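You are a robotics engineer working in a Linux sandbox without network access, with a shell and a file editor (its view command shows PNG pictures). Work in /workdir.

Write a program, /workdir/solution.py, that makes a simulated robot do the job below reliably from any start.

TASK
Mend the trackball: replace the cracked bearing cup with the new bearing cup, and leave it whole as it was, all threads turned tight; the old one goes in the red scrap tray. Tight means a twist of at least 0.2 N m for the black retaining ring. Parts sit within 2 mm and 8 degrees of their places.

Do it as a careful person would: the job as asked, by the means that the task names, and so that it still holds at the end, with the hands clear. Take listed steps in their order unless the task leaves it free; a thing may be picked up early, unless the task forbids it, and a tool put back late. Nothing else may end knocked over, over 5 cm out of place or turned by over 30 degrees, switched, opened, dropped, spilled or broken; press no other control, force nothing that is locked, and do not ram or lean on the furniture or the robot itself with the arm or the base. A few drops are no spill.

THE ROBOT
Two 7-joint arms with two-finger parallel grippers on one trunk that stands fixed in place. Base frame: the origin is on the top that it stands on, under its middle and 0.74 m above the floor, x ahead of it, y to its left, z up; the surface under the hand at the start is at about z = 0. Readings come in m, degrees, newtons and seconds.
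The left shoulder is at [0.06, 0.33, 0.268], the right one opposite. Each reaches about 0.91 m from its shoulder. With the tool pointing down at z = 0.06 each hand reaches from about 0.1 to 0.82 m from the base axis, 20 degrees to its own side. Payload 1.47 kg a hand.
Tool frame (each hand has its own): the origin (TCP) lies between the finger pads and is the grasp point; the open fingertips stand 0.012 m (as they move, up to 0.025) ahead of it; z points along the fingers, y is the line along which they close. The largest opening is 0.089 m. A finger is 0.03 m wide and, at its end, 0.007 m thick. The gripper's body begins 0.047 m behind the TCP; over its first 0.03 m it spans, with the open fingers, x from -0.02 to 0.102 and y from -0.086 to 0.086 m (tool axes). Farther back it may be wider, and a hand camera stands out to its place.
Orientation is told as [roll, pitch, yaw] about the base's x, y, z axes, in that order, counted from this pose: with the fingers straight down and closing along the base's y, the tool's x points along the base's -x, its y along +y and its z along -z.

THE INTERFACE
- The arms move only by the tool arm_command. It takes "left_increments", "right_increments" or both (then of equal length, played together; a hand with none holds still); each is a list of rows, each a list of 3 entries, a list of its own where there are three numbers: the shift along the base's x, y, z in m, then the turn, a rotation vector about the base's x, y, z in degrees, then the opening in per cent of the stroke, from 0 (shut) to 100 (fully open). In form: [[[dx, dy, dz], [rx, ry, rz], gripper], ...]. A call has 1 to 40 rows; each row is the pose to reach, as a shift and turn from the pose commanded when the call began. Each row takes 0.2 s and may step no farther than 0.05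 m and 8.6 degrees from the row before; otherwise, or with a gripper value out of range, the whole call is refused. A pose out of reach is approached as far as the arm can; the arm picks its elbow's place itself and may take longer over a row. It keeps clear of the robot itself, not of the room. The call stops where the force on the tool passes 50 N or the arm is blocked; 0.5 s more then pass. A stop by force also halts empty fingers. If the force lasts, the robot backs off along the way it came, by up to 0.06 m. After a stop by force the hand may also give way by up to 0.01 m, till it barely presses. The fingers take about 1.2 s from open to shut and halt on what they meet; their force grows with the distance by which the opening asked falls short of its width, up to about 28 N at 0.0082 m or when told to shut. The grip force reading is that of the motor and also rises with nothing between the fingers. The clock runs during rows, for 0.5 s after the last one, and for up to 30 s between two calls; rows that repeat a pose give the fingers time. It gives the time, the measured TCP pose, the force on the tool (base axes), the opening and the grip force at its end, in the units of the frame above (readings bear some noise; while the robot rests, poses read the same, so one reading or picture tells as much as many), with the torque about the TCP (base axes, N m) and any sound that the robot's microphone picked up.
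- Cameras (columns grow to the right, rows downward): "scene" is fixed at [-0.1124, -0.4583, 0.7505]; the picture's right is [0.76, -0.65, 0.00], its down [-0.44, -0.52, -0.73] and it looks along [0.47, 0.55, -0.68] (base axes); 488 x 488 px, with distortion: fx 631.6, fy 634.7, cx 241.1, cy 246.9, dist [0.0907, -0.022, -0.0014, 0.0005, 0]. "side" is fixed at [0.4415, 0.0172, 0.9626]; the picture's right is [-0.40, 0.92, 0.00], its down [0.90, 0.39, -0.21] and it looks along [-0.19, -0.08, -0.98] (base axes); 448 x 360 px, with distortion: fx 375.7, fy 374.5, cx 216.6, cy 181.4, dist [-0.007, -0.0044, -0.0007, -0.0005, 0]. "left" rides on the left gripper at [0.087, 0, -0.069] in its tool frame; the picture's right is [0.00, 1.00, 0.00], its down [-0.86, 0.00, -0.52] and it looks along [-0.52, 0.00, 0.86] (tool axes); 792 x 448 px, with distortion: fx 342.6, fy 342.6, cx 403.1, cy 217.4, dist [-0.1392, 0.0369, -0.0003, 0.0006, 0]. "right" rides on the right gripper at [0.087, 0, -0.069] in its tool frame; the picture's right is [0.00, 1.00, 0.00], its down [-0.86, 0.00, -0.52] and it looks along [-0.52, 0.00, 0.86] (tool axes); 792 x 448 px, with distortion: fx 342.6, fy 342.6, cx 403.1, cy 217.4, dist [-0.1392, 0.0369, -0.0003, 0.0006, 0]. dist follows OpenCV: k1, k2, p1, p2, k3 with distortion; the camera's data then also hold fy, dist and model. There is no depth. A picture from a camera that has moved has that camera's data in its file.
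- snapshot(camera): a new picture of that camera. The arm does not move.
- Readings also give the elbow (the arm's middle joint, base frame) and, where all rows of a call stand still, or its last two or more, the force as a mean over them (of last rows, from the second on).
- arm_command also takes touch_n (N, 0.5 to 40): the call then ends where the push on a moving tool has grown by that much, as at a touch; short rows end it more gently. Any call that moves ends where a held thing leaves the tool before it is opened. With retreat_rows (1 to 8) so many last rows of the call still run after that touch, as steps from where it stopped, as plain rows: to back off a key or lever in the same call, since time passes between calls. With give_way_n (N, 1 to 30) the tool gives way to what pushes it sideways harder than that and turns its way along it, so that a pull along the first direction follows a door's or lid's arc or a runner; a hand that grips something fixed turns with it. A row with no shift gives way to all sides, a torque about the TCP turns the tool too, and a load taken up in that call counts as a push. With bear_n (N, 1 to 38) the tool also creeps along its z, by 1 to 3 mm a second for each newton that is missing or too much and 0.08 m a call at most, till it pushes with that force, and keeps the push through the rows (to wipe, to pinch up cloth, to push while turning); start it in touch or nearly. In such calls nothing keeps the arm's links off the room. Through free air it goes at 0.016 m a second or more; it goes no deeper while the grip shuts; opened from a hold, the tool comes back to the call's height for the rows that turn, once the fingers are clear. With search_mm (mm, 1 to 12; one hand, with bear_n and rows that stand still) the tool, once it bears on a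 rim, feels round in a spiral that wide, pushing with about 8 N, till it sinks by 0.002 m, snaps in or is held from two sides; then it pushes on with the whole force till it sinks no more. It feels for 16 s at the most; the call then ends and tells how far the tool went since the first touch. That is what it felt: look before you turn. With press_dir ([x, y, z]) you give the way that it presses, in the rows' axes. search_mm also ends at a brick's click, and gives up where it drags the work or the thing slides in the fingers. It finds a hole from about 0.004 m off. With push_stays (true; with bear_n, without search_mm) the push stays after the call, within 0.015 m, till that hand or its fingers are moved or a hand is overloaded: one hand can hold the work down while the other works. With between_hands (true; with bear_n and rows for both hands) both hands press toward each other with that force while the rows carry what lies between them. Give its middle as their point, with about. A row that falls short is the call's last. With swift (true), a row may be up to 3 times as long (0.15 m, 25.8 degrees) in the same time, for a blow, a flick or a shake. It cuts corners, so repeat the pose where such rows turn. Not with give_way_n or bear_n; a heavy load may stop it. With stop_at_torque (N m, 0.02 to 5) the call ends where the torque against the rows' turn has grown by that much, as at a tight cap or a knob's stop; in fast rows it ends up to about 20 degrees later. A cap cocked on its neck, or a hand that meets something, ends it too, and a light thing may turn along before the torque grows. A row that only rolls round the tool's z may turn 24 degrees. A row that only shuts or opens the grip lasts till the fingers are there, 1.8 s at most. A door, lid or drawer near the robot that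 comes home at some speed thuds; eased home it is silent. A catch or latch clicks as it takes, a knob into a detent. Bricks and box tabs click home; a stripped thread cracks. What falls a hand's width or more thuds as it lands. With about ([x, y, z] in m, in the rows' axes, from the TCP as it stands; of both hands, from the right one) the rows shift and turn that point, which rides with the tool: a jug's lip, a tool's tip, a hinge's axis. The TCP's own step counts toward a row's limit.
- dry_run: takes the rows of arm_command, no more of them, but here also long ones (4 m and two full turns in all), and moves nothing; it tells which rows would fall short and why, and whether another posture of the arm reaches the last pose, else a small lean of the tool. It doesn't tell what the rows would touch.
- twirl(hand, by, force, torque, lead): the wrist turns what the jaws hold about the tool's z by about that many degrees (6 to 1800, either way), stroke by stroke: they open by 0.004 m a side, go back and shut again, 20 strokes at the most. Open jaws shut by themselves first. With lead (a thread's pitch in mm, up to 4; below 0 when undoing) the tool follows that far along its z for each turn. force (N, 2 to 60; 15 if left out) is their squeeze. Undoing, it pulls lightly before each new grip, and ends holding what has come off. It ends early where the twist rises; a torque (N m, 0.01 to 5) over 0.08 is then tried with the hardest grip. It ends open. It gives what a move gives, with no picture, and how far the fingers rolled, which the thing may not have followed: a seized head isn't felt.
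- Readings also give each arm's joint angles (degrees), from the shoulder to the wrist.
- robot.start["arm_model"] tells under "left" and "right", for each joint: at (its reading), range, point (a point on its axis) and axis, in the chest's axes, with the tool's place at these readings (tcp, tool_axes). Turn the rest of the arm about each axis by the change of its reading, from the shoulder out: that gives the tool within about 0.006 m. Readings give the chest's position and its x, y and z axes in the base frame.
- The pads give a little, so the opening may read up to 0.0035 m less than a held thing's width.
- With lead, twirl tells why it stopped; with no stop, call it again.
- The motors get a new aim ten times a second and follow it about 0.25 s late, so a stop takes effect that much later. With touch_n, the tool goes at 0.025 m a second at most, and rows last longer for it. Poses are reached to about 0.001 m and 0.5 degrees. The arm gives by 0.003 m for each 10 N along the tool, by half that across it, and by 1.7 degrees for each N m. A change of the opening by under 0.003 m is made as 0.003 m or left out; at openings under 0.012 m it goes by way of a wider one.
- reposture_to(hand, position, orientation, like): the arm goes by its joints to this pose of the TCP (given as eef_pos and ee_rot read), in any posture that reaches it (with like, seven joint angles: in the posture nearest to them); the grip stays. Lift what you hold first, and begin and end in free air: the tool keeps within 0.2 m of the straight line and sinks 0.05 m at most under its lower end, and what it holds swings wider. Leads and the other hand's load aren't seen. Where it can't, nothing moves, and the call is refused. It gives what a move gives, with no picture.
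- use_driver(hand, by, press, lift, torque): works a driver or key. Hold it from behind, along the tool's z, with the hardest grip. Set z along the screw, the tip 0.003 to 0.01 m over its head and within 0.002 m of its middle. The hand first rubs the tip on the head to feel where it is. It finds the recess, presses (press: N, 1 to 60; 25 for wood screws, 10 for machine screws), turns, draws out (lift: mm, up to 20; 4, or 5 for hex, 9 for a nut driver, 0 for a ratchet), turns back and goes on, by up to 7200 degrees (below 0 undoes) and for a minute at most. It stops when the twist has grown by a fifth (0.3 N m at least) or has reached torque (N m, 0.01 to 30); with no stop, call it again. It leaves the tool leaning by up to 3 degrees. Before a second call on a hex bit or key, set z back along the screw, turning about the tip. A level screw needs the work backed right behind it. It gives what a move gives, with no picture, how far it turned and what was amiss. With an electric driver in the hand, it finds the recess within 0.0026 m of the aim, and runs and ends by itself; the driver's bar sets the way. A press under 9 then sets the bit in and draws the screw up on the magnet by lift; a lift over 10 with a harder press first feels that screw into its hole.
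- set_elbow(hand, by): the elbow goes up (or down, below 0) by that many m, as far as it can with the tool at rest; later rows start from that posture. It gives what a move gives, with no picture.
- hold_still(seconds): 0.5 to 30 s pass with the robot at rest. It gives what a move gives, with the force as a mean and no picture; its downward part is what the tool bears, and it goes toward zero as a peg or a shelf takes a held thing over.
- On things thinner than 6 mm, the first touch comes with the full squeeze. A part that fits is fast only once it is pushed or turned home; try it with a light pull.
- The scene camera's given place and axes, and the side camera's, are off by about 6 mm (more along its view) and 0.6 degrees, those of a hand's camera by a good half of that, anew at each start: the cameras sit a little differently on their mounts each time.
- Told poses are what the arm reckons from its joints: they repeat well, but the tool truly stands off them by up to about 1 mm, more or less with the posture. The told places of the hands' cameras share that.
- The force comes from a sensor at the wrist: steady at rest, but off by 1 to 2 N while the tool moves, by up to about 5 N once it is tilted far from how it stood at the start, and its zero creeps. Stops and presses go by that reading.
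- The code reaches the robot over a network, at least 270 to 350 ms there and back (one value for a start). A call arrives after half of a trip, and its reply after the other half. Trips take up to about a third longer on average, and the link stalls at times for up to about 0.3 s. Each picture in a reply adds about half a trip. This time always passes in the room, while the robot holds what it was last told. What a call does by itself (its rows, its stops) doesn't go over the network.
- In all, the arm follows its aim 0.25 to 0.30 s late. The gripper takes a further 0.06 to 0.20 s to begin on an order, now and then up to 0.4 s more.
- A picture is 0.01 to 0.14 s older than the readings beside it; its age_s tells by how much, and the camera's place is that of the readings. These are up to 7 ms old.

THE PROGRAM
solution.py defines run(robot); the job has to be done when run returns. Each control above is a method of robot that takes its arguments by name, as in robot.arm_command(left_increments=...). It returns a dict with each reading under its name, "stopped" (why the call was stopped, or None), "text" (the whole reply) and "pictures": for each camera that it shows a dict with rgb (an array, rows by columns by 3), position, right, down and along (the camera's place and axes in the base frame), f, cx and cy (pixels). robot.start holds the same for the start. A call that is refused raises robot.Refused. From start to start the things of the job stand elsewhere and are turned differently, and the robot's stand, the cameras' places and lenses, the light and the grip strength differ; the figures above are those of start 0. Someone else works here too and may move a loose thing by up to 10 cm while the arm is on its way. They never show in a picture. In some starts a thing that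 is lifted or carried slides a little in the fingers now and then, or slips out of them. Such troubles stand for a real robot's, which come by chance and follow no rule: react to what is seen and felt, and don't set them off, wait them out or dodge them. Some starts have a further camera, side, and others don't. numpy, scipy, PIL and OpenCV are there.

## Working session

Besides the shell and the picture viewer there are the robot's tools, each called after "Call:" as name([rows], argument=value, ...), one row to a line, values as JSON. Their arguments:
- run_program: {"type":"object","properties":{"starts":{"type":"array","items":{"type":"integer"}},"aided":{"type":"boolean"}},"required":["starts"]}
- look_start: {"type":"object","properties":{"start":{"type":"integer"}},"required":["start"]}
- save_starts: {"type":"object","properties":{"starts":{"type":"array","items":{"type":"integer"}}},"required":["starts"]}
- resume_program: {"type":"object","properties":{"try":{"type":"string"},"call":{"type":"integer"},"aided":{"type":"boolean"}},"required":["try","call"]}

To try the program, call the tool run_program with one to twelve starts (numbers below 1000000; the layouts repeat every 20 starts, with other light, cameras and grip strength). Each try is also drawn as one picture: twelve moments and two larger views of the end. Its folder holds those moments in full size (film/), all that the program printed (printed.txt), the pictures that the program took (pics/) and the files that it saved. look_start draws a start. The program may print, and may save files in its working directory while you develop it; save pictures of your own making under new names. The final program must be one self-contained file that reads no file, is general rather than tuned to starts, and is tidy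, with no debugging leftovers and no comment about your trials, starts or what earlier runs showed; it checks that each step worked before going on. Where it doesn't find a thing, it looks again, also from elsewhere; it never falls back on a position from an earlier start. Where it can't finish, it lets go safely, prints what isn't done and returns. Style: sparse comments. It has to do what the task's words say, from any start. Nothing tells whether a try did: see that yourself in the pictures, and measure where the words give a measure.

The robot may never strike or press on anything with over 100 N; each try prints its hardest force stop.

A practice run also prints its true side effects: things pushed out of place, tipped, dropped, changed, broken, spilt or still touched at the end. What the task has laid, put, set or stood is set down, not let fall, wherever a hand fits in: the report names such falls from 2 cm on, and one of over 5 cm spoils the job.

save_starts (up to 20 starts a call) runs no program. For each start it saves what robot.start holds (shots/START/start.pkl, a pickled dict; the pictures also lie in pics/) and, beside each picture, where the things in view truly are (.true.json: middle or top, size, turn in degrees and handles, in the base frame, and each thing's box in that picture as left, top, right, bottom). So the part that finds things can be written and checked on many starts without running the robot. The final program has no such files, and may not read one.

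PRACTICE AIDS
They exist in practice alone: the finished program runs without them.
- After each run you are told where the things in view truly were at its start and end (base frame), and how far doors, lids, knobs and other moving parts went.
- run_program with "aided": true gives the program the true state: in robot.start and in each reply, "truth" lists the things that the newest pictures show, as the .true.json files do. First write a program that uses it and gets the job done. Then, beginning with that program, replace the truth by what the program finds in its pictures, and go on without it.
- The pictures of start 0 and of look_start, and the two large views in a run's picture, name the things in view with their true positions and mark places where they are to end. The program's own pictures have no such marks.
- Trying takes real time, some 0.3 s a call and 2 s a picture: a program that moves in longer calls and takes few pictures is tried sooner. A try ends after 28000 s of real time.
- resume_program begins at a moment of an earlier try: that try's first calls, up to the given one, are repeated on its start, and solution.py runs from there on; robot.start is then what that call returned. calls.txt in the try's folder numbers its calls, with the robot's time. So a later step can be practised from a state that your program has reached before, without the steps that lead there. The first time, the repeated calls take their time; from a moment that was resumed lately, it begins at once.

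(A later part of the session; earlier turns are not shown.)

```bash
cd /workdir; mkdir -p v; python3 -c "
import pickle,cv2,numpy as np
for cam in ['scene','side','right','left']:
    ims=[]
    for s in range(20):
        d=pickle.load(open(f'shots/{s}/start.pkl','rb'))
        if cam not in d['pictures']:
            im=np.zeros((300,300,3),np.uint8)
        else:
            p=d['pictures'][cam]; im=p['rgb'][:,:,::-1].copy()
            print(s,cam,im.shape,p['position'],p['along'],p['f'])
        w=400; h=400 if cam in('scene','side') else 226
        im=cv2.resize(im,(w,h),interpolation=cv2.INTER_AREA); cv2.putText(im,str(s),(5,25),0,0.8,(0,255,255),2); ims.append(im)
    cv2.imwrite(f'v/all_{cam}.png',np.vstack([np.hstack(ims[i*5:i*5+5]) for i in range(4)]))
for s in range(20):
    d=pickle.load(open(f'shots/{s}/start.pkl','rb'))
    print(s,d['left_eef_pos'],d['left_ee_rot'],d['right_eef_pos'],d['right_ee_rot'],d['chest position'],d['left_joint angles'],d['right_joint angles'])
"
```

```text
0 scene (488, 488, 3) [-0.1124 -0.4583  0.7505] [ 0.4744  0.5546 -0.6837] 631.6
1 scene (488, 488, 3) [0.4689 0.6882 0.607 ] [-0.3115 -0.7303 -0.608 ] 558.2
2 scene (488, 488, 3) [0.2274 0.5981 0.6288] [ 0.0345 -0.8154 -0.5778] 568.9
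3 scene (488, 488, 3) [-0.0551  0.4357  0.8182] [ 0.3801 -0.5438 -0.7482] 520.4
4 scene (488, 488, 3) [-0.124  -0.2845  0.7528] [ 0.4735  0.4993 -0.7256] 497.2
5 scene (488, 488, 3) [-0.1495  0.5132  0.7091] [ 0.4898 -0.5997 -0.6328] 645.6
6 scene (488, 488, 3) [0.2755 0.6464 0.6358] [-0.0181 -0.818  -0.5749] 591.3
7 scene (488, 488, 3) [-0.1309  0.2985  0.7665] [ 0.4548 -0.5632 -0.6899] 471.3
8 scene (488, 488, 3) [0.2122 0.6833 0.6774] [ 0.1107 -0.7555 -0.6457] 645.6
9 scene (488, 488, 3) [-0.1834 -0.4893  1.1119] [ 0.3994  0.4559 -0.7954] 645.6
10 scene (488, 488, 3) [0.1444 0.9005 0.5968] [ 0.2788 -0.8235 -0.494 ] 645.6
11 scene (488, 488, 3) [0.364  0.7669 0.6702] [-0.1567 -0.7718 -0.6162] 645.6
12 scene (488, 488, 3) [0.5674 0.3676 0.8241] [-0.3972 -0.4038 -0.8241] 538.9
13 scene (488, 488, 3) [ 0.0009 -0.407   0.7765] [ 0.3283  0.5644 -0.7574] 642.6
14 scene (488, 488, 3) [-0.206  -0.3176  0.6967] [ 0.5925  0.4709 -0.6536] 627.7
15 scene (488, 488, 3) [0.1711 0.6865 0.6442] [ 0.2493 -0.7778 -0.577 ] 645.6
16 scene (488, 488, 3) [0.3434 0.7131 0.6132] [-0.1642 -0.8223 -0.5449] 595.7
17 scene (488, 488, 3) [0.4035 0.8453 0.7984] [-0.1251 -0.7996 -0.5874] 645.6
18 scene (488, 488, 3) [-0.2556  0.5733  1.0372] [ 0.4653 -0.4909 -0.7365] 645.6
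19 scene (488, 488, 3) [-0.1154 -0.1575  0.8186] [ 0.4807  0.4233 -0.768 ] 533.8
0 side (360, 448, 3) [0.4415 0.0172 0.9626] [-0.1941 -0.0837 -0.9774] 375.7
1 side (360, 448, 3) [-0.0195  0.2211  0.9342] [ 0.3379 -0.2576 -0.9052] 424.2
2 side (360, 448, 3) [-0.0673  0.046   0.8951] [ 0.4172 -0.1049 -0.9027] 488.7
3 side (360, 448, 3) [-0.1731 -0.1003  1.2297] [ 0.377   0.1272 -0.9175] 488.7
4 side (360, 448, 3) [0.0304 0.2678 0.9132] [ 0.2334 -0.2999 -0.925 ] 453.0
5 side (360, 448, 3) [0.13   0.0409 0.9791] [ 0.0741 -0.0339 -0.9967] 462.2
6 side (360, 448, 3) [-0.3464  1.3447  0.621 ] [ 0.3882 -0.8791 -0.2764] 488.7
7 side (360, 448, 3) [-0.0707 -0.0864  1.2755] [ 0.2288  0.0081 -0.9734] 488.7
8 side (360, 448, 3) [0.0528 0.0823 0.9606] [ 0.1547 -0.0409 -0.9871] 488.7
9 side (360, 448, 3) [0.0512 0.0924 0.9568] [ 0.2723 -0.093  -0.9577] 488.7
10 side (360, 448, 3) [-0.1249  0.0326  1.2833] [ 0.3647  0.1266 -0.9225] 488.7
11 side (360, 448, 3) [-0.0121  0.1694  0.9654] [ 0.3468 -0.1179 -0.9305] 422.6
12 side (360, 448, 3) [ 0.0615 -0.0792  0.9398] [ 0.1598  0.1624 -0.9737] 400.6
13 side (360, 448, 3) [-0.0418  0.0311  1.2886] [ 0.2321  0.0272 -0.9723] 488.7
14 side (360, 448, 3) [-0.0864  0.0025  1.2801] [ 0.2912  0.0418 -0.9558] 488.7
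15 side (360, 448, 3) [-0.0031 -0.0186  0.9552] [ 0.2656  0.0169 -0.9639] 488.7
16 side (360, 448, 3) [0.0051 0.0737 0.9576] [ 0.2491 -0.0851 -0.9647] 458.4
17 side (360, 448, 3) [ 8.000e-04 -1.900e-03  9.501e-01] [ 0.3419 -0.1576 -0.9264] 443.4
18 side (360, 448, 3) [ 0.0025 -0.1626  0.8907] [ 0.2778  0.2331 -0.9319] 358.1
19 side (360, 448, 3) [-0.2069  0.2387  1.2753] [ 0.389  -0.0764 -0.9181] 488.7
0 right (448, 792, 3) [ 0.2407 -0.2145  0.4269] [ 5.182e-01  6.000e-04 -8.553e-01] 342.6
1 right (448, 792, 3) [ 0.2794 -0.1396  0.4288] [ 5.172e-01  2.000e-04 -8.559e-01] 342.6
2 right (448, 792, 3) [ 0.3264 -0.2053  0.358 ] [ 5.168e-01 -4.000e-04 -8.561e-01] 342.6
3 right (448, 792, 3) [ 0.2971 -0.0769  0.3785] [ 0.5168  0.001  -0.8562] 342.6
4 right (448, 792, 3) [ 0.438  -0.0355  0.3328] [ 5.183e-01  1.000e-04 -8.552e-01] 342.6
5 right (448, 792, 3) [ 0.3638 -0.1038  0.332 ] [ 0.5163  0.001  -0.8564] 342.6
6 right (448, 792, 3) [ 0.3436 -0.171   0.3476] [ 5.166e-01  6.000e-04 -8.562e-01] 342.6
7 right (448, 792, 3) [ 0.2815 -0.2792  0.4251] [ 0.516   0.002  -0.8565] 342.6
8 right (448, 792, 3) [ 0.2993 -0.0639  0.3749] [ 0.5184  0.     -0.8551] 342.6
9 right (448, 792, 3) [ 0.2728 -0.1561  0.4198] [ 0.5181 -0.0015 -0.8553] 342.6
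10 right (448, 792, 3) [0.432  0.0118 0.3677] [ 5.167e-01 -8.000e-04 -8.561e-01] 342.6
11 right (448, 792, 3) [ 0.4338 -0.0183  0.3674] [ 5.168e-01  7.000e-04 -8.561e-01] 342.6
12 right (448, 792, 3) [ 0.3006 -0.0584  0.3607] [ 5.170e-01 -4.000e-04 -8.561e-01] 342.6
13 right (448, 792, 3) [ 0.3497 -0.1522  0.3538] [ 5.162e-01 -5.000e-04 -8.565e-01] 342.6
14 right (448, 792, 3) [ 0.3663 -0.0937  0.3315] [ 5.165e-01 -6.000e-04 -8.563e-01] 342.6
15 right (448, 792, 3) [ 0.2567 -0.1876  0.4238] [ 5.159e-01  5.000e-04 -8.566e-01] 342.6
16 right (448, 792, 3) [ 0.2894 -0.1088  0.3835] [ 0.5146  0.     -0.8574] 342.6
17 right (448, 792, 3) [ 0.3809 -0.3704  0.3304] [ 0.5169  0.0022 -0.856 ] 342.6
18 right (448, 792, 3) [ 0.3644 -0.1039  0.3359] [ 0.5168 -0.0013 -0.8561] 342.6
19 right (448, 792, 3) [0.3748 0.025  0.3694] [ 0.5196 -0.0017 -0.8544] 342.6
0 left (448, 792, 3) [0.2936 0.0945 0.4239] [ 5.180e-01 -1.000e-04 -8.554e-01] 342.6
1 left (448, 792, 3) [0.3723 0.2179 0.3864] [ 5.169e-01 -5.000e-04 -8.560e-01] 342.6
2 left (448, 792, 3) [0.3533 0.1435 0.3489] [ 5.176e-01 -8.000e-04 -8.557e-01] 342.6
3 left (448, 792, 3) [0.3686 0.3068 0.3387] [ 0.5162  0.0015 -0.8566] 342.6
4 left (448, 792, 3) [0.2632 0.3026 0.4047] [ 5.173e-01 -4.000e-04 -8.558e-01] 342.6
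5 left (448, 792, 3) [0.2377 0.2199 0.4291] [ 5.160e-01  6.000e-04 -8.566e-01] 342.6
6 left (448, 792, 3) [0.2537 0.1938 0.4242] [ 5.171e-01  8.000e-04 -8.560e-01] 342.6
7 left (448, 792, 3) [0.2973 0.0765 0.354 ] [ 0.5174  0.0014 -0.8557] 342.6
8 left (448, 792, 3) [0.2975 0.2585 0.3802] [ 5.180e-01 -3.000e-04 -8.554e-01] 342.6
9 left (448, 792, 3) [0.3362 0.1884 0.3624] [ 0.5181  0.0014 -0.8554] 342.6
10 left (448, 792, 3) [0.3711 0.4695 0.3877] [ 5.168e-01 -6.000e-04 -8.561e-01] 342.6
11 left (448, 792, 3) [0.3672 0.3481 0.3369] [ 0.5166  0.0017 -0.8563] 342.6
12 left (448, 792, 3) [0.3189 0.3478 0.3404] [ 0.5158 -0.0025 -0.8567] 342.6
13 left (448, 792, 3) [0.3423 0.1741 0.365 ] [ 5.180e-01  3.000e-04 -8.554e-01] 342.6
14 left (448, 792, 3) [0.3264 0.3391 0.3434] [ 0.5186  0.002  -0.855 ] 342.6
15 left (448, 792, 3) [0.2602 0.1819 0.4004] [ 5.152e-01 -2.000e-04 -8.570e-01] 342.6
16 left (448, 792, 3) [0.2815 0.2808 0.398 ] [ 0.5164  0.0021 -0.8564] 342.6
17 left (448, 792, 3) [0.2896 0.1048 0.3621] [ 0.5165  0.0022 -0.8563] 342.6
18 left (448, 792, 3) [0.3188 0.2225 0.3664] [ 5.178e-01 -7.000e-04 -8.555e-01] 342.6
19 left (448, 792, 3) [0.2548 0.4862 0.4293] [ 5.177e-01 -5.000e-04 -8.556e-01] 342.6
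0 [0.3801, 0.0947, 0.3555] [0.0, 0.0, 0.1] [0.3275, -0.2147, 0.3576] [0.1, 0.0, 0.1] [-0.0001, 0.0001, 0.268] [48.4, -15.8, -10.2, 112.0, -2.8, 83.6, -141.0] [61.4, -41.2, -24.5, 126.9, -15.8, 91.5, -138.0]
1 [0.4588, 0.2175, 0.318] [0.0, 0.0, 0.0] [0.3656, -0.1399, 0.3598] [0.0, 0.0, 0.0] [-0.0001, 0.0001, 0.2682] [68.8, -19.0, -45.4, 115.1, -13.7, 78.8, -152.3] [58.3, -24.5, -20.4, 117.3, -8.3, 85.8, -139.8]
2 [0.44, 0.1433, 0.2805] [0.0, 0.0, 0.0] [0.4142, -0.2051, 0.2889] [0.0, 0.1, 0.1] [0.0001, -0.0001, 0.2681] [40.1, -10.8, -12.9, 119.5, -2.5, 71.1, -151.7] [79.6, -32.8, -48.0, 125.7, -24.2, 78.8, -138.5]
3 [0.4547, 0.3068, 0.2702] [0.0, 0.1, 0.1] [0.384, -0.0774, 0.3092] [0.0, 0.0, 0.0] [-0.0, 0.0001, 0.2679] [68.1, -29.6, -54.0, 124.9, -24.4, 75.0, -155.3] [42.7, -13.3, -4.2, 117.6, -1.0, 75.8, -141.2]
4 [0.3497, 0.3028, 0.3361] [0.0, 0.0, 0.0] [0.5251, -0.0358, 0.2635] [0.1, -0.1, -0.1] [0.0001, -0.0001, 0.2681] [62.3, -49.9, -35.1, 129.7, -26.2, 94.0, -144.0] [2.8, 17.0, 34.6, 92.9, -9.9, 73.2, -140.9]
5 [0.3241, 0.2199, 0.3603] [0.0, 0.0, 0.0] [0.4507, -0.1039, 0.2626] [0.0, 0.0, 0.0] [0.0001, 0.0001, 0.2678] [65.2, -43.3, -26.5, 126.6, -17.8, 93.4, -135.8] [30.1, -4.7, -0.1, 116.4, 0.0, 68.3, -150.0]
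6 [0.3404, 0.1938, 0.356] [0.0, 0.0, 0.1] [0.4302, -0.1704, 0.2782] [0.0, 0.0, 0.0] [0.0002, 0.0, 0.2679] [51.9, -34.2, -18.1, 124.9, -10.1, 88.0, -142.8] [82.5, -24.4, -50.5, 122.9, -19.3, 74.1, -139.9]
7 [0.384, 0.0762, 0.2857] [0.0, 0.0, 0.0] [0.3685, -0.279, 0.3555] [0.0, 0.1, 0.1] [0.0001, -0.0, 0.268] [39.6, -12.8, -1.4, 121.0, -0.3, 71.9, -141.6] [72.5, -47.3, -38.8, 123.1, -27.5, 96.3, -139.4]
8 [0.3841, 0.2584, 0.3119] [0.0, 0.0, 0.0] [0.3864, -0.0635, 0.3056] [0.0, 0.0, 0.1] [-0.0001, -0.0, 0.2681] [66.7, -40.3, -39.1, 128.8, -24.1, 85.0, -142.9] [37.5, -11.2, 1.6, 116.1, 0.3, 75.1, -141.1]
9 [0.4226, 0.1887, 0.2938] [0.0, 0.0, 0.0] [0.3592, -0.1566, 0.3503] [-0.1, 0.0, -0.1] [-0.0, 0.0, 0.2678] [38.8, -18.0, -15.2, 123.7, -4.9, 73.8, -154.3] [64.1, -29.0, -25.4, 121.0, -12.1, 85.8, -137.4]
10 [0.4578, 0.4691, 0.3194] [0.1, 0.0, 0.0] [0.5189, 0.0118, 0.2982] [0.0, 0.0, 0.0] [-0.0, -0.0003, 0.2681] [-41.9, -12.1, 20.2, 113.9, 4.2, 77.5, 157.0] [20.7, 20.1, 20.3, 80.7, -7.0, 80.4, -139.0]
11 [0.4536, 0.3484, 0.2685] [0.0, 0.0, 0.1] [0.5202, -0.0187, 0.2981] [0.0, 0.0, 0.0] [0.0, 0.0001, 0.2681] [46.9, -22.6, -43.0, 126.1, -16.0, 71.5, -168.6] [14.4, 16.6, 23.7, 85.9, -6.7, 78.9, -141.5]
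12 [0.4057, 0.3475, 0.2721] [-0.1, 0.1, -0.1] [0.3869, -0.0582, 0.2913] [0.0, 0.0, 0.0] [0.0001, -0.0, 0.268] [-54.9, -36.1, 41.4, 133.0, 23.6, 76.9, 154.7] [35.3, -10.3, 4.1, 117.6, 0.8, 72.7, -140.9]
13 [0.429, 0.1738, 0.2966] [0.0, 0.0, 0.1] [0.4368, -0.1521, 0.2842] [-0.1, 0.1, 0.0] [-0.0001, 0.0002, 0.2677] [39.4, -15.7, -14.5, 121.3, -4.0, 73.9, -153.4] [83.3, -19.9, -50.7, 119.7, -15.9, 74.0, -141.2]
14 [0.4129, 0.3391, 0.2754] [0.2, -0.1, 0.0] [0.4533, -0.094, 0.2619] [0.0, 0.0, 0.0] [0.0, 0.0001, 0.2679] [-54.6, -35.1, 42.4, 131.6, 23.4, 76.8, 156.7] [26.6, -3.3, 4.2, 115.0, 0.3, 68.3, -149.3]
15 [0.3467, 0.1818, 0.3317] [0.0, 0.1, 0.0] [0.3434, -0.1879, 0.3543] [0.1, 0.0, 0.0] [0.0001, 0.0001, 0.2682] [61.8, -34.5, -25.1, 127.6, -13.9, 84.6, -137.9] [61.2, -35.0, -24.0, 124.3, -13.5, 88.4, -138.5]
16 [0.3684, 0.2809, 0.3299] [0.0, -0.1, 0.1] [0.3764, -0.1083, 0.3138] [-0.1, 0.0, 0.0] [-0.0001, -0.0, 0.2679] [66.4, -45.8, -37.7, 128.2, -26.1, 90.8, -142.3] [49.4, -18.5, -12.2, 121.1, -4.0, 77.1, -141.3]
17 [0.3774, 0.105, 0.2943] [0.0, 0.0, 0.0] [0.4677, -0.3708, 0.261] [0.0, 0.0, 0.0] [0.0002, -0.0003, 0.268] [45.0, -17.6, -8.4, 123.7, -2.6, 73.7, -142.3] [-58.9, -19.5, 47.4, 124.4, 15.2, 69.8, 161.4]
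18 [0.4057, 0.2224, 0.2981] [0.0, 0.0, 0.0] [0.4511, -0.1036, 0.2666] [0.0, 0.0, 0.0] [-0.0002, -0.0, 0.2679] [82.2, -39.6, -48.6, 126.1, -28.8, 83.4, -135.4] [30.2, -4.7, -0.1, 115.7, 0.0, 68.9, -149.9]
19 [0.3415, 0.4861, 0.3608] [0.0, 0.0, 0.1] [0.4618, 0.0253, 0.3] [0.0, -0.1, 0.0] [0.0001, 0.0, 0.2681] [-51.2, -31.4, 15.8, 122.7, 8.2, 87.7, 142.1] [36.2, 11.3, 6.0, 91.2, -1.3, 77.4, -137.6]
```

View /workdir/v/all_scene.png

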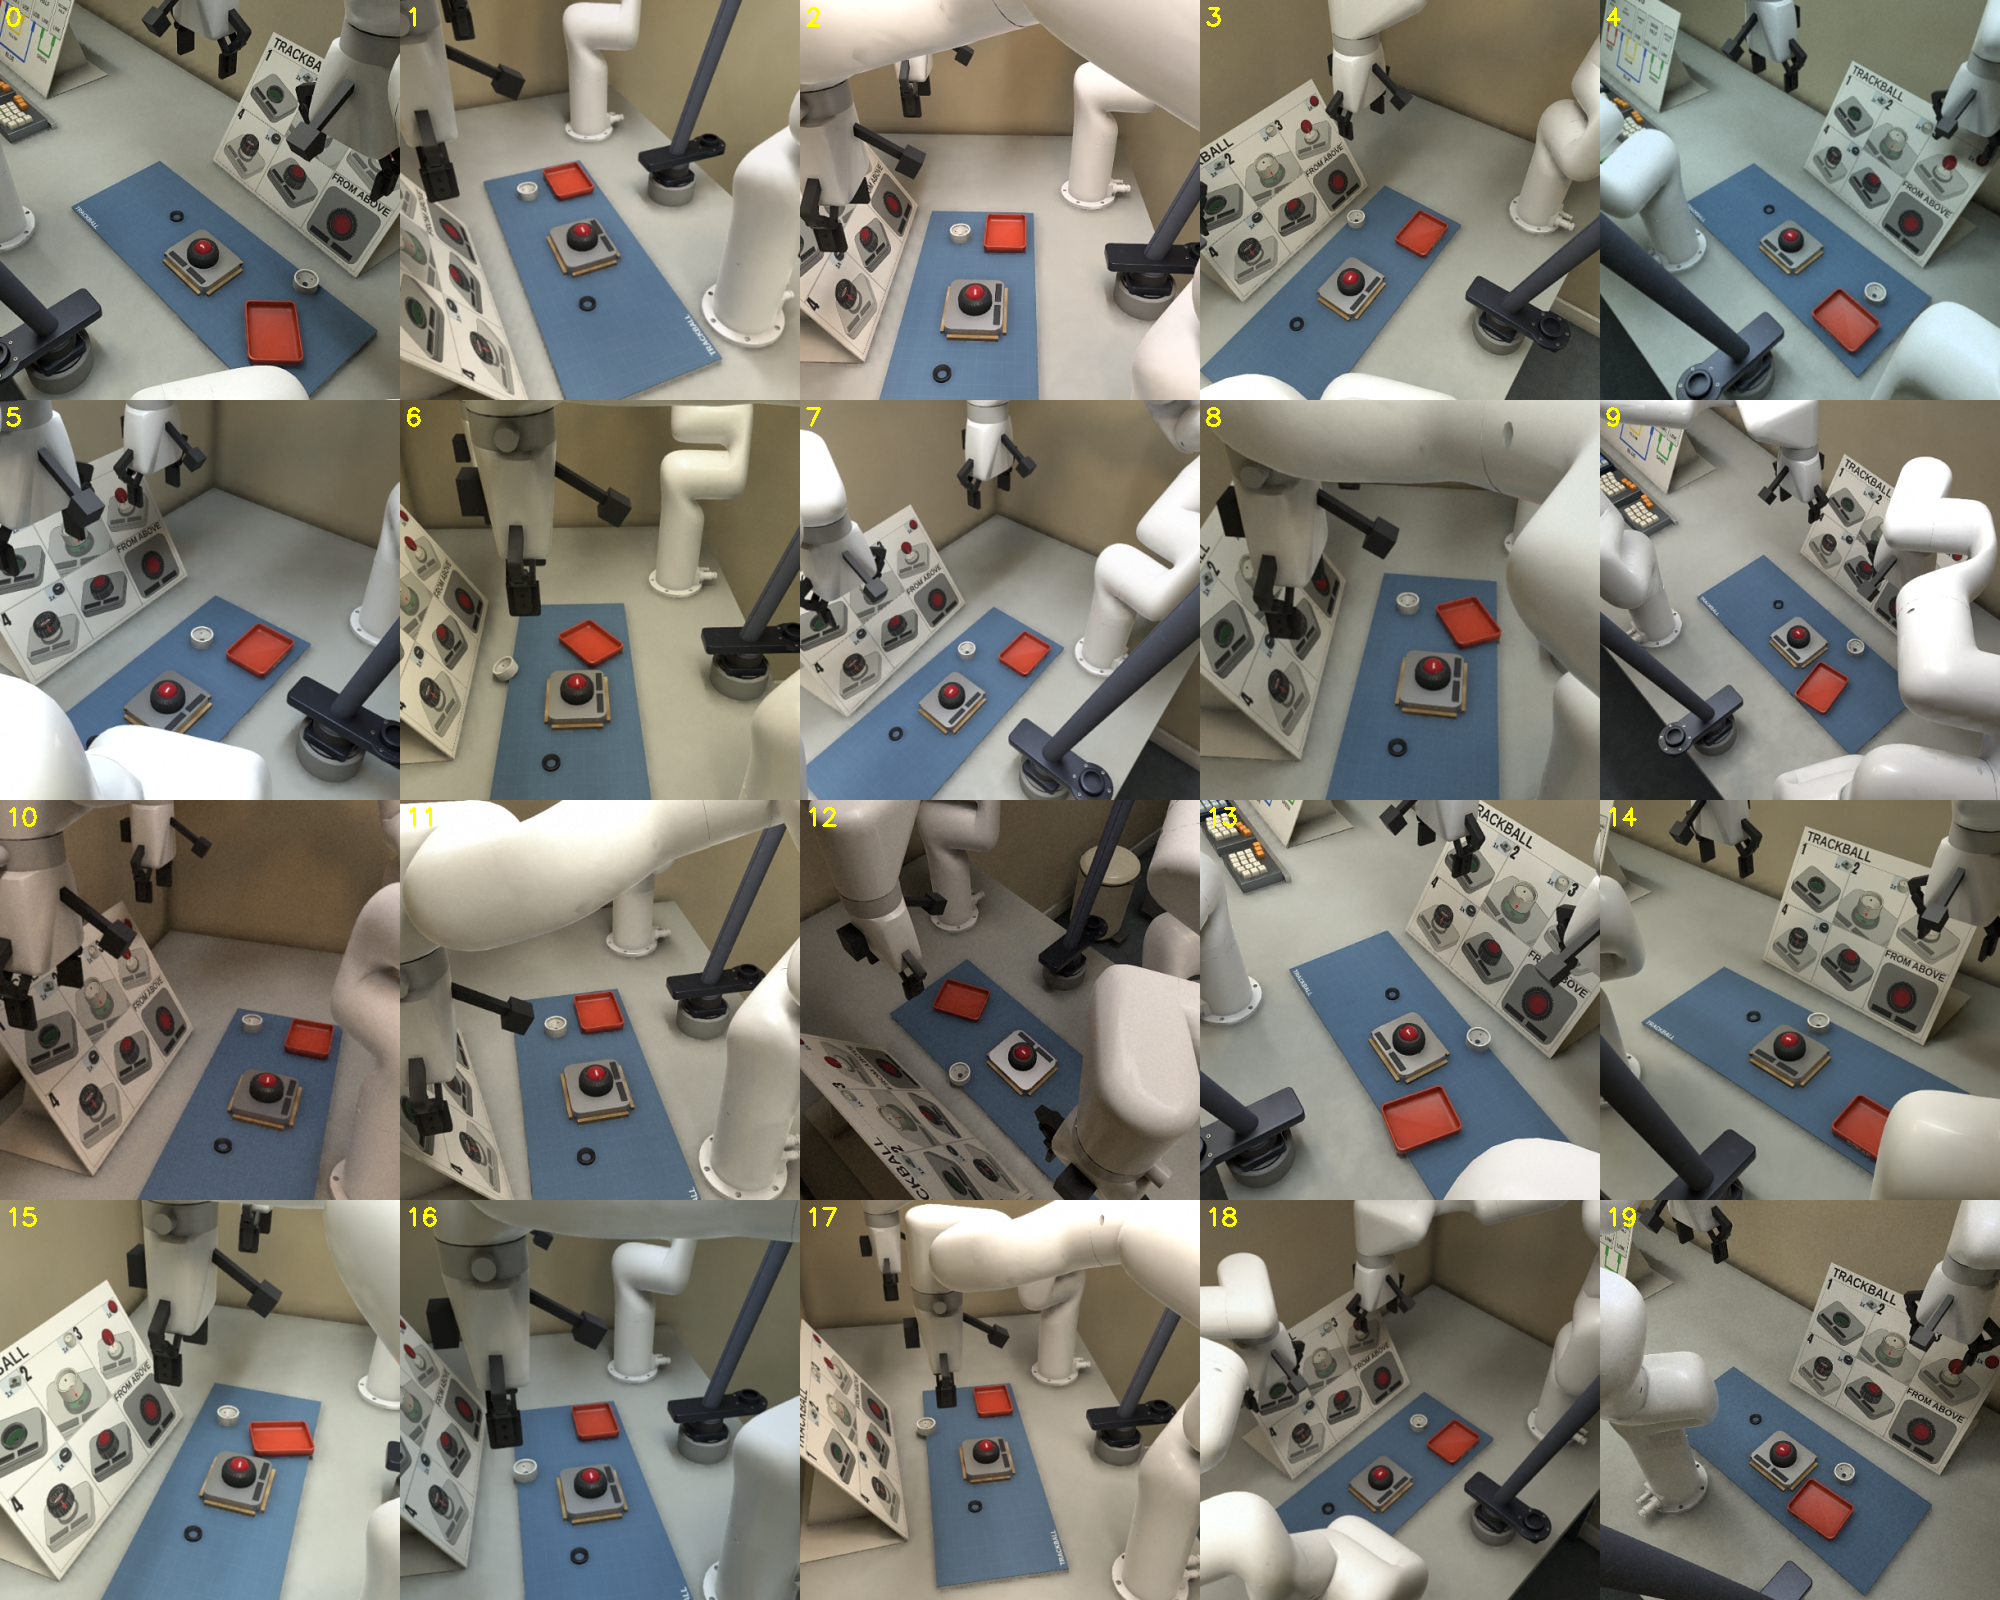

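```bash
cd /workdir; mkdir -p dev; cat > dev/lib0.py <<'EOF'
import numpy as np, cv2
from scipy.spatial.transform import Rotation as Rot

class Arm:
    def __init__(s, robot, side):
        s.robot, s.side = robot, side
        s.last = robot.start
        s.p = np.array(robot.start[side+'_eef_pos'], float)
        s.R = Rot.from_euler('xyz', robot.start[side+'_ee_rot'], degrees=True)
        s.g = min(100, robot.start[side+'_width']/0.0888*100)
    def sync(s):
        s.p = s.pos(); s.R = Rot.from_euler('xyz', s.last[s.side+'_ee_rot'], degrees=True)
    def pos(s): return np.array(s.last[s.side+'_eef_pos'], float)
    def get(s,k): return s.last[s.side+'_'+k]
    def show(s,tag=''):
        r=s.last
        print(tag,'t',r['time_s'],'p',s.get('eef_pos'),'r',s.get('ee_rot'),'F',s.get('contact_force'),'M',s.get('moment'),'w',s.get('width'),'gf',s.get('grip_force'),'stop',r['stopped'],'J',s.get('joint angles'))
    def go(s, p=None, rpy=None, g=None, step=0.04, turn=8, hold=0, **kw):
        p = s.p if p is None else np.array(p,float)
        R = s.R if rpy is None else Rot.from_euler('xyz', rpy, degrees=True)
        if g is not None: s.g=g
        d = p - s.p; rv = (R*s.R.inv()).as_rotvec(degrees=True)
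        n = max(1,int(np.ceil(max(np.linalg.norm(d)/step, np.linalg.norm(rv)/turn))))
        rows=[[list(map(float,d*k/n)), list(map(float,rv*k/n)), float(s.g)] for k in range(1,n+1)]
        rows += [rows[-1]]*hold
        s.last = s.robot.arm_command(**{s.side+'_increments':rows}, **kw)
        s.p, s.R = p, R
        if s.last['stopped']: s.sync()
        s.show('go')
        return s.last
    def snap(s, cam=None):
        r = s.robot.snapshot(camera=cam or s.side)
        return r['pictures'][cam or s.side]
def truth(r):
    t=r['truth']
    return {x['name']:x for x in (t['things'] if isinstance(t,dict) else t)}
EOF
cat dev/lib0.py > solution.py; cat >> solution.py <<'EOF'
def run(robot):
    T=truth(robot.start)
    H=np.array(T['trackball housing']['centre']); C=np.array(T['new bearing cup']['centre'])
    L=Arm(robot,'left'); R=Arm(robot,'right')
    L.go([0.3,0.35,0.33])
    print(L.last['text'], list(L.last.keys()), list(L.last['pictures'].keys()))
    R.go([0.3,0.0,0.26],[0,-20,0]); R.snap()
    R.go([0.36,0.08,0.22],[0,-25,0]); R.snap()
    R.go([0.36,-0.08,0.22],[0,-25,0]); R.snap()
    R.go([0.3,0.0,0.2],[0,0,0]); R.snap()
    R.go([H[0],H[1],0.10]); R.snap()
    R.go([H[0]+0.02,H[1],0.09],[0,0,0]); R.snap()
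    R.go([C[0],C[1],0.12]); 
    R.go([C[0],C[1],0.06]); R.snap()
    R.go([C[0]+0.05,C[1],0.045],[0,0,0]); R.snap()
    R.go([C[0],C[1],0.12]); 
    R.go([H[0]+0.04,H[1]+0.11,0.12]); 
    R.go([H[0]+0.04,H[1]+0.11,0.05]); R.snap()
    R.go([H[0]+0.04,H[1]+0.11,0.12]); 
    for g in (60,40,20,0):
        R.go(g=g,hold=5); R.snap()
EOF
```

```text
(no output)
```

Call:
run_program(starts=[0], aided=true)

```text
start 0: the program ran to its end; ended at 42 s after 31 calls; force stops 0; side effects: none; picture: runs/002_start0/film.png
truly, at the start (base frame, m): new bearing cup middle [0.399, -0.155, 0.021], turned 105.0 degrees; red ball middle [0.295, 0.0, 0.049], turned -90.0 degrees; black retaining ring middle [0.295, 0.0, 0.043], turned -90.0 degrees; cracked bearing cup middle [0.295, 0.0, 0.035], turned -90.0 degrees; scrap tray top [0.282, -0.185, 0.014], turned -132.0 degrees; red scrap tray middle [0.282, -0.185, 0.019], turned -132.0 degrees; leaflet middle [0.597, 0.002, 0.133], turned -94.0 degrees; trackball housing middle [0.295, 0.0, 0.024], turned -90.0 degrees; blue kit board middle [0.305, 0.0, 0.009], turned -90.0 degrees
truly, at the end (base frame, m): new bearing cup middle [0.399, -0.155, 0.021], turned 105.0 degrees; red ball middle [0.295, 0.0, 0.049], turned -90.0 degrees; black retaining ring middle [0.295, 0.0, 0.043], turned -90.0 degrees; cracked bearing cup middle [0.295, 0.0, 0.035], turned -90.0 degrees; scrap tray top [0.282, -0.185, 0.014], turned -132.0 degrees; trackball housing middle [0.295, 0.0, 0.024], turned -90.0 degrees; blue kit board middle [0.305, 0.0, 0.009], turned -90.0 degrees; leaflet middle [0.597, 0.002, 0.133], turned -94.0 degrees; red scrap tray middle [0.282, -0.185, 0.019], turned -132.0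 degrees; second keyboard half middle [0.248, 0.637, 0.021], turned -90.0 degrees
1, -0.01] w 0.0888 gf 0.0 stop None J [59.1, -26.5, -11.0, 148.8, -34.0, 45.1, -109.7]
go t 12.9 p [0.3, -0.0009, 0.1999] r [-0.1, -0.3, 0.0] F [0.1, -0.1, 0.1] M [0.02, 0.01, 0.0] w 0.0888 gf 0.1 stop None J [69.8, -10.4, -15.2, 132.6, -3.5, 57.4, -123.2]
go t 14.8 p [0.295, -0.0012, 0.0999] r [-0.2, -0.2, 0.0] F [-0.3, -0.6, -0.4] M [0.09, -0.04, -0.01] w 0.0888 gf 0.1 stop None J [69.2, -0.4, -14.6, 140.8, -0.6, 39.7, -125.0]
go t 17.1 p [0.3143, -0.0, 0.0905] r [-0.1, -0.3, 0.0] F [0.2, -0.2, 0.1] M [0.04, 0.04, 0.0] w 0.0888 gf 0.0 stop None J [67.8, 3.0, -15.3, 138.9, 0.8, 38.2, -128.1]
go t 19.4 p [0.3983, -0.1552, 0.1206] r [0.1, -0.3, 0.0] F [0.2, 0.0, 0.0] M [0.01, 0.04, -0.01] w 0.0888 gf 0.1 stop None J [53.9, -8.3, -26.6, 144.6, -5.6, 42.8, -148.4]
go t 20.6 p [0.3983, -0.1553, 0.06] r [-0.2, -0.2, 0.0] F [-0.2, -0.1, -0.2] M [0.02, -0.04, -0.01] w 0.0888 gf 0.2 stop None J [54.2, 1.8, -26.6, 147.2, 1.1, 31.2, -153.3]
go t 22.3 p [0.4488, -0.1547, 0.0451] r [-0.1, 0.0, -0.1] F [-0.2, 0.0, -0.1] M [0.01, -0.02, 0.01] w 0.0888 gf 0.1 stop None J [55.2, 12.8, -30.1, 137.7, 12.1, 31.8, -164.5]
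go t 24.2 p [0.3986, -0.1553, 0.1203] r [0.0, -0.3, -0.1] F [-0.2, -0.1, -0.1] M [0.01, -0.02, -0.01] w 0.0888 gf 0.1 stop None J [58.1, -8.6, -30.8, 144.5, -6.7, 42.8, -147.4]
go t 26.4 p [0.3353, 0.1103, 0.1202] r [-0.2, -0.1, -0.2] F [0.4, -0.1, -0.2] M [0.03, 0.06, -0.01] w 0.0888 gf 0.0 stop None J [73.9, 17.5, -16.9, 114.2, 6.4, 49.4, -126.3]
go t 27.7 p [0.3353, 0.1102, 0.0505] r [-0.1, 0.0, -0.1] F [-0.1, 0.1, -0.2] M [0.01, -0.02, -0.01] w 0.0888 gf 0.1 stop None J [71.5, 24.8, -14.0, 116.7, 9.0, 39.6, -128.2]
go t 29.5 p [0.3344, 0.1099, 0.1207] r [0.0, -0.1, -0.1] F [0.2, 0.5, -0.6] M [-0.06, 0.03, -0.01] w 0.0888 gf 0.0 stop None J [71.6, 16.9, -14.4, 114.6, 5.4, 49.0, -125.6]
go t 32.6 p [0.3344, 0.1099, 0.1203] r [-0.1, 0.0, -0.1] F [0.3, 0.1, -0.5] M [-0.01, 0.05, -0.01] w 0.0528 gf 0.0 stop None J [71.6, 17.0, -14.4, 114.6, 5.4, 49.1, -125.6]
go t 35.4 p [0.3344, 0.1099, 0.1203] r [-0.1, 0.0, -0.1] F [0.1, 0.1, -0.5] M [-0.01, 0.03, 0.0] w 0.036 gf 0.1 stop None J [71.6, 17.0, -14.4, 114.6, 5.4, 49.0, -125.6]
go t 38.3 p [0.3344, 0.1099, 0.1202] r [-0.1, 0.0, -0.1] F [0.3, 0.1, -0.3] M [-0.01, 0.05, 0.0] w 0.018 gf 0.0 stop None J [71.6, 17.0, -14.4, 114.6, 5.4, 49.0, -125.6]
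go t 41.6 p [0.3344, 0.1099, 0.1202] r [-0.1, 0.0, -0.1] F [0.1, 0.2, -0.5] M [-0.02, 0.03, 0.0] w 0.0 gf 22.1 stop None J [71.6, 17.0, -14.4, 114.6, 5.4, 49.0, -125.6]
```

```bash
cd /workdir; ls -R runs/002_start0 | head -80; head -40 runs/002_start0/printed.txt; cat runs/002_start0/calls.txt
```

```text
runs/002_start0:
calls.txt
film
film.png
pics
printed.txt
solution.py

runs/002_start0/film:
00_0s.png
01_7s.png
02_7s.png
03_13s.png
04_19s.png
05_19s.png
06_26s.png
07_26s.png
08_33s.png
09_38s.png
10_38s.png
11_42s.png

runs/002_start0/pics:
000_left.json
000_left.png
000_right.json
000_right.png
000_scene.json
000_scene.png
000_side.json
000_side.png
003_right.json
003_right.png
006_right.json
006_right.png
008_right.json
008_right.png
011_right.json
011_right.png
013_right.json
013_right.png
015_right.json
015_right.png
019_right.json
019_right.png
021_right.json
021_right.png
026_right.json
026_right.png
030_right.json
030_right.png
032_right.json
032_right.png
035_right.json
035_right.png
037_right.json
037_right.png
go t 2.2 p [0.2997, 0.3499, 0.3294] r [-0.2, 0.0, 0.1] F [0.1, -0.4, 0.1] M [0.07, 0.0, 0.0] w 0.0888 gf 0.0 stop None J [35.6, -53.8, -23.4, 137.4, -18.6, 93.7, -160.0]
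time_s: 2.2
left_eef_pos: [0.2997, 0.3499, 0.3294]
left_ee_rot: [-0.2, 0.0, 0.1]
left_contact_force: [0.1, -0.4, 0.1]
left_moment: [0.07, 0.0, 0.0]
left_width: 0.0888
left_grip_force: 0.0
left_joint angles: [35.6, -53.8, -23.4, 137.4, -18.6, 93.7, -160.0]
left_elbow: [-0.097, 0.4679, 0.48]
right_eef_pos: [0.3275, -0.2147, 0.3576]
right_ee_rot: [0.1, 0.0, 0.1]
right_contact_force: [0.0, 0.2, 0.1]
right_moment: [-0.02, 0.0, 0.0]
right_width: 0.0888
right_grip_force: 0.2
right_joint angles: [61.4, -41.2, -24.5, 126.9, -15.8, 91.5, -138.0]
right_elbow: [0.004, -0.4778, 0.52]
left joints allow a turn about the tool's z of: [90.0, -360.0]
chest position: [-0.0001, 0.0001, 0.268]
chest axes: [[1.0, 0.0001, 0.0], [-0.0001, 1.0, 0.0], [0.0, 0.0, 1.0]] ['stopped', 'text', 'time_s', 'left_eef_pos', 'left_ee_rot', 'left_contact_force', 'left_moment', 'left_width', 'left_grip_force', 'left_joint angles', 'left_elbow', 'right_eef_pos', 'right_ee_rot', 'right_contact_force', 'right_moment', 'right_width', 'right_grip_force', 'right_joint angles', 'right_elbow', "left joints allow a turn about the tool's z of", 'chest position', 'chest axes', 'truth', 'pictures'] []
go t 4.4 p [0.299, 0.0001, 0.2597] r [0.0, -20.1, 0.0] F [-0.2, 0.0, -0.1] M [0.0, -0.04, 0.0] w 0.0888 gf 0.1 stop None J [65.7, -20.3, -2.8, 135.7, -22.5, 57.3, -105.9]
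go t 7.1 p [0.3605, 0.0793, 0.2205] r [0.2, -24.8, -0.1] F [-0.2, -0.1, -0.1] M [0.01, -0.03, 0.0] w 0.0888 gf 0.1 stop None J [63.2, -0.1, -2.1, 123.2, -29.5, 48.1, -100.5]
go t 10.0 p [0.3606, -0.0796, 0.2207] r [0.1, -25.0, -0.1] F [-0.5, 0.1, -0.3] M [-0.01, -0.1, -0.01] w 0.0888 gf 0.0 stop None J [59.1, -26.5, -11.0, 148.8, -34.0, 45.1, -109.7]
go t 12.9 p [0.3, -0.0009, 0.1999] r [-0.1, -0.3, 0.0] F [0.1, -0.1, 0.1] M [0.02, 0.01, 0.0] w 0.0888 gf 0.1 stop None J [69.8, -10.4, -15.2, 132.6, -3.5, 57.4, -123.2]
go t 14.8 p [0.295, -0.0012, 0.0999] r [-0.2, -0.2, 0.0] F [-0.3, -0.6, -0.4] M [0.09, -0.04, -0.01] w 0.0888 gf 0.1 stop None J [69.2, -0.4, -14.6, 140.8, -0.6, 39.7, -125.0]
go t 17.1 p [0.3143, -0.0, 0.0905] r [-0.1, -0.3, 0.0] F [0.2, -0.2, 0.1] M [0.04, 0.04, 0.0] w 0.0888 gf 0.0 stop None J [67.8, 3.0, -15.3, 138.9, 0.8, 38.2, -128.1]
go t 19.4 p [0.3983, -0.1552, 0.1206] r [0.1, -0.3, 0.0] F [0.2, 0.0, 0.0] M [0.01, 0.04, -0.01] w 0.0888 gf 0.1 stop None J [53.9, -8.3, -26.6, 144.6, -5.6, 42.8, -148.4]
go t 20.6 p [0.3983, -0.1553, 0.06] r [-0.2, -0.2, 0.0] F [-0.2, -0.1, -0.2] M [0.02, -0.04, -0.01] w 0.0888 gf 0.2 stop None J [54.2, 1.8, -26.6, 147.2, 1.1, 31.2, -153.3]
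go t 22.3 p [0.4488, -0.1547, 0.0451] r [-0.1, 0.0, -0.1] F [-0.2, 0.0, -0.1] M [0.01, -0.02, 0.01] w 0.0888 gf 0.1 stop None J [55.2, 12.8, -30.1, 137.7, 12.1, 31.8, -164.5]
go t 24.2 p [0.3986, -0.1553, 0.1203] r [0.0, -0.3, -0.1] F [-0.2, -0.1, -0.1] M [0.01, -0.02, -0.01] w 0.0888 gf 0.1 stop None J [58.1, -8.6, -30.8, 144.5, -6.7, 42.8, -147.4]
go t 26.4 p [0.3353, 0.1103, 0.1202] r [-0.2, -0.1, -0.2] F [0.4, -0.1, -0.2] M [0.03, 0.06, -0.01] w 0.0888 gf 0.0 stop None J [73.9, 17.5, -16.9, 114.2, 6.4, 49.4, -126.3]
go t 27.7 p [0.3353, 0.1102, 0.0505] r [-0.1, 0.0, -0.1] F [-0.1, 0.1, -0.2] M [0.01, -0.02, -0.01] w 0.0888 gf 0.1 stop None J [71.5, 24.8, -14.0, 116.7, 9.0, 39.6, -128.2]
go t 29.5 p [0.3344, 0.1099, 0.1207] r [0.0, -0.1, -0.1] F [0.2, 0.5, -0.6] M [-0.06, 0.03, -0.01] w 0.0888 gf 0.0 stop None J [71.6, 16.9, -14.4, 114.6, 5.4, 49.0, -125.6]
go t 32.6 p [0.3344, 0.1099, 0.1203] r [-0.1, 0.0, -0.1] F [0.3, 0.1, -0.5] M [-0.01, 0.05, -0.01] w 0.0528 gf 0.0 stop None J [71.6, 17.0, -14.4, 114.6, 5.4, 49.1, -125.6]
go t 35.4 p [0.3344, 0.1099, 0.1203] r [-0.1, 0.0, -0.1] F [0.1, 0.1, -0.5] M [-0.01, 0.03, 0.0] w 0.036 gf 0.1 stop None J [71.6, 17.0, -14.4, 114.6, 5.4, 49.0, -125.6]
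go t 38.3 p [0.3344, 0.1099, 0.1202] r [-0.1, 0.0, -0.1] F [0.3, 0.1, -0.3] M [-0.01, 0.05, 0.0] w 0.018 gf 0.0 stop None J [71.6, 17.0, -14.4, 114.6, 5.4, 49.0, -125.6]
go t 41.6 p [0.3344, 0.1099, 0.1202] r [-0.1, 0.0, -0.1] F [0.1, 0.2, -0.5] M [-0.02, 0.03, 0.0] w 0.0 gf 22.1 stop None J [71.6, 17.0, -14.4, 114.6, 5.4, 49.0, -125.6]
1 2.2 s arm_command
2 4.4 s arm_command
3 4.8 s snapshot
4 7.1 s arm_command
5 7.4 s snapshot
6 10.0 s arm_command
7 10.3 s snapshot
8 12.9 s arm_command
9 13.2 s snapshot
10 14.8 s arm_command
11 15.1 s snapshot
12 17.1 s arm_command
13 17.4 s snapshot
14 19.4 s arm_command
15 20.6 s arm_command
16 20.9 s snapshot
17 22.3 s arm_command
18 22.6 s snapshot
19 24.2 s arm_command
20 26.4 s arm_command
21 27.7 s arm_command
22 28.0 s snapshot
23 29.5 s arm_command
24 32.6 s arm_command
25 32.8 s snapshot
26 35.4 s arm_command
27 35.7 s snapshot
28 38.3 s arm_command
29 38.6 s snapshot
30 41.6 s arm_command
31 41.9 s snapshot
```

```bash
cd /workdir; cat > dev/mont.py <<'EOF'
import sys,cv2,numpy as np
# usage: mont.py out cols scale files...
out,cols,sc=sys.argv[1],int(sys.argv[2]),float(sys.argv[3])
ims=[]
for f in sys.argv[4:]:
    im=cv2.imread(f); im=cv2.resize(im,None,fx=sc,fy=sc,interpolation=cv2.INTER_CUBIC if sc>1 else cv2.INTER_AREA)
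    cv2.putText(im,'/'.join(f.split('/')[-3::2])[-30:],(5,18),0,0.5,(0,255,255),1); ims.append(im)
h=max(i.shape[0] for i in ims); w=max(i.shape[1] for i in ims)
ims=[cv2.copyMakeBorder(i,0,h-i.shape[0],0,w-i.shape[1],0) for i in ims]
while len(ims)%cols: ims.append(np.zeros_like(ims[0]))
cv2.imwrite(out,np.vstack([np.hstack(ims[i:i+cols]) for i in range(0,len(ims),cols)]))
EOF
P=runs/002_start0/pics; python3 - <<'EOF'
import cv2
P='/workdir/runs/002_start0/pics/'
import numpy as np
a=[cv2.resize(cv2.rotate(cv2.imread(P+f),cv2.ROTATE_180),None,fx=2,fy=2,interpolation=cv2.INTER_CUBIC) for f in('006_right.png','008_right.png')]
cv2.imwrite('/workdir/v/a.png',np.vstack(a))
EOF
python3 dev/mont.py v/b.png 2 1.2 $P/011_right.png $P/013_right.png $P/015_right.png $P/019_right.png $P/021_right.png $P/026_right.png
```

```text
(no output)
```

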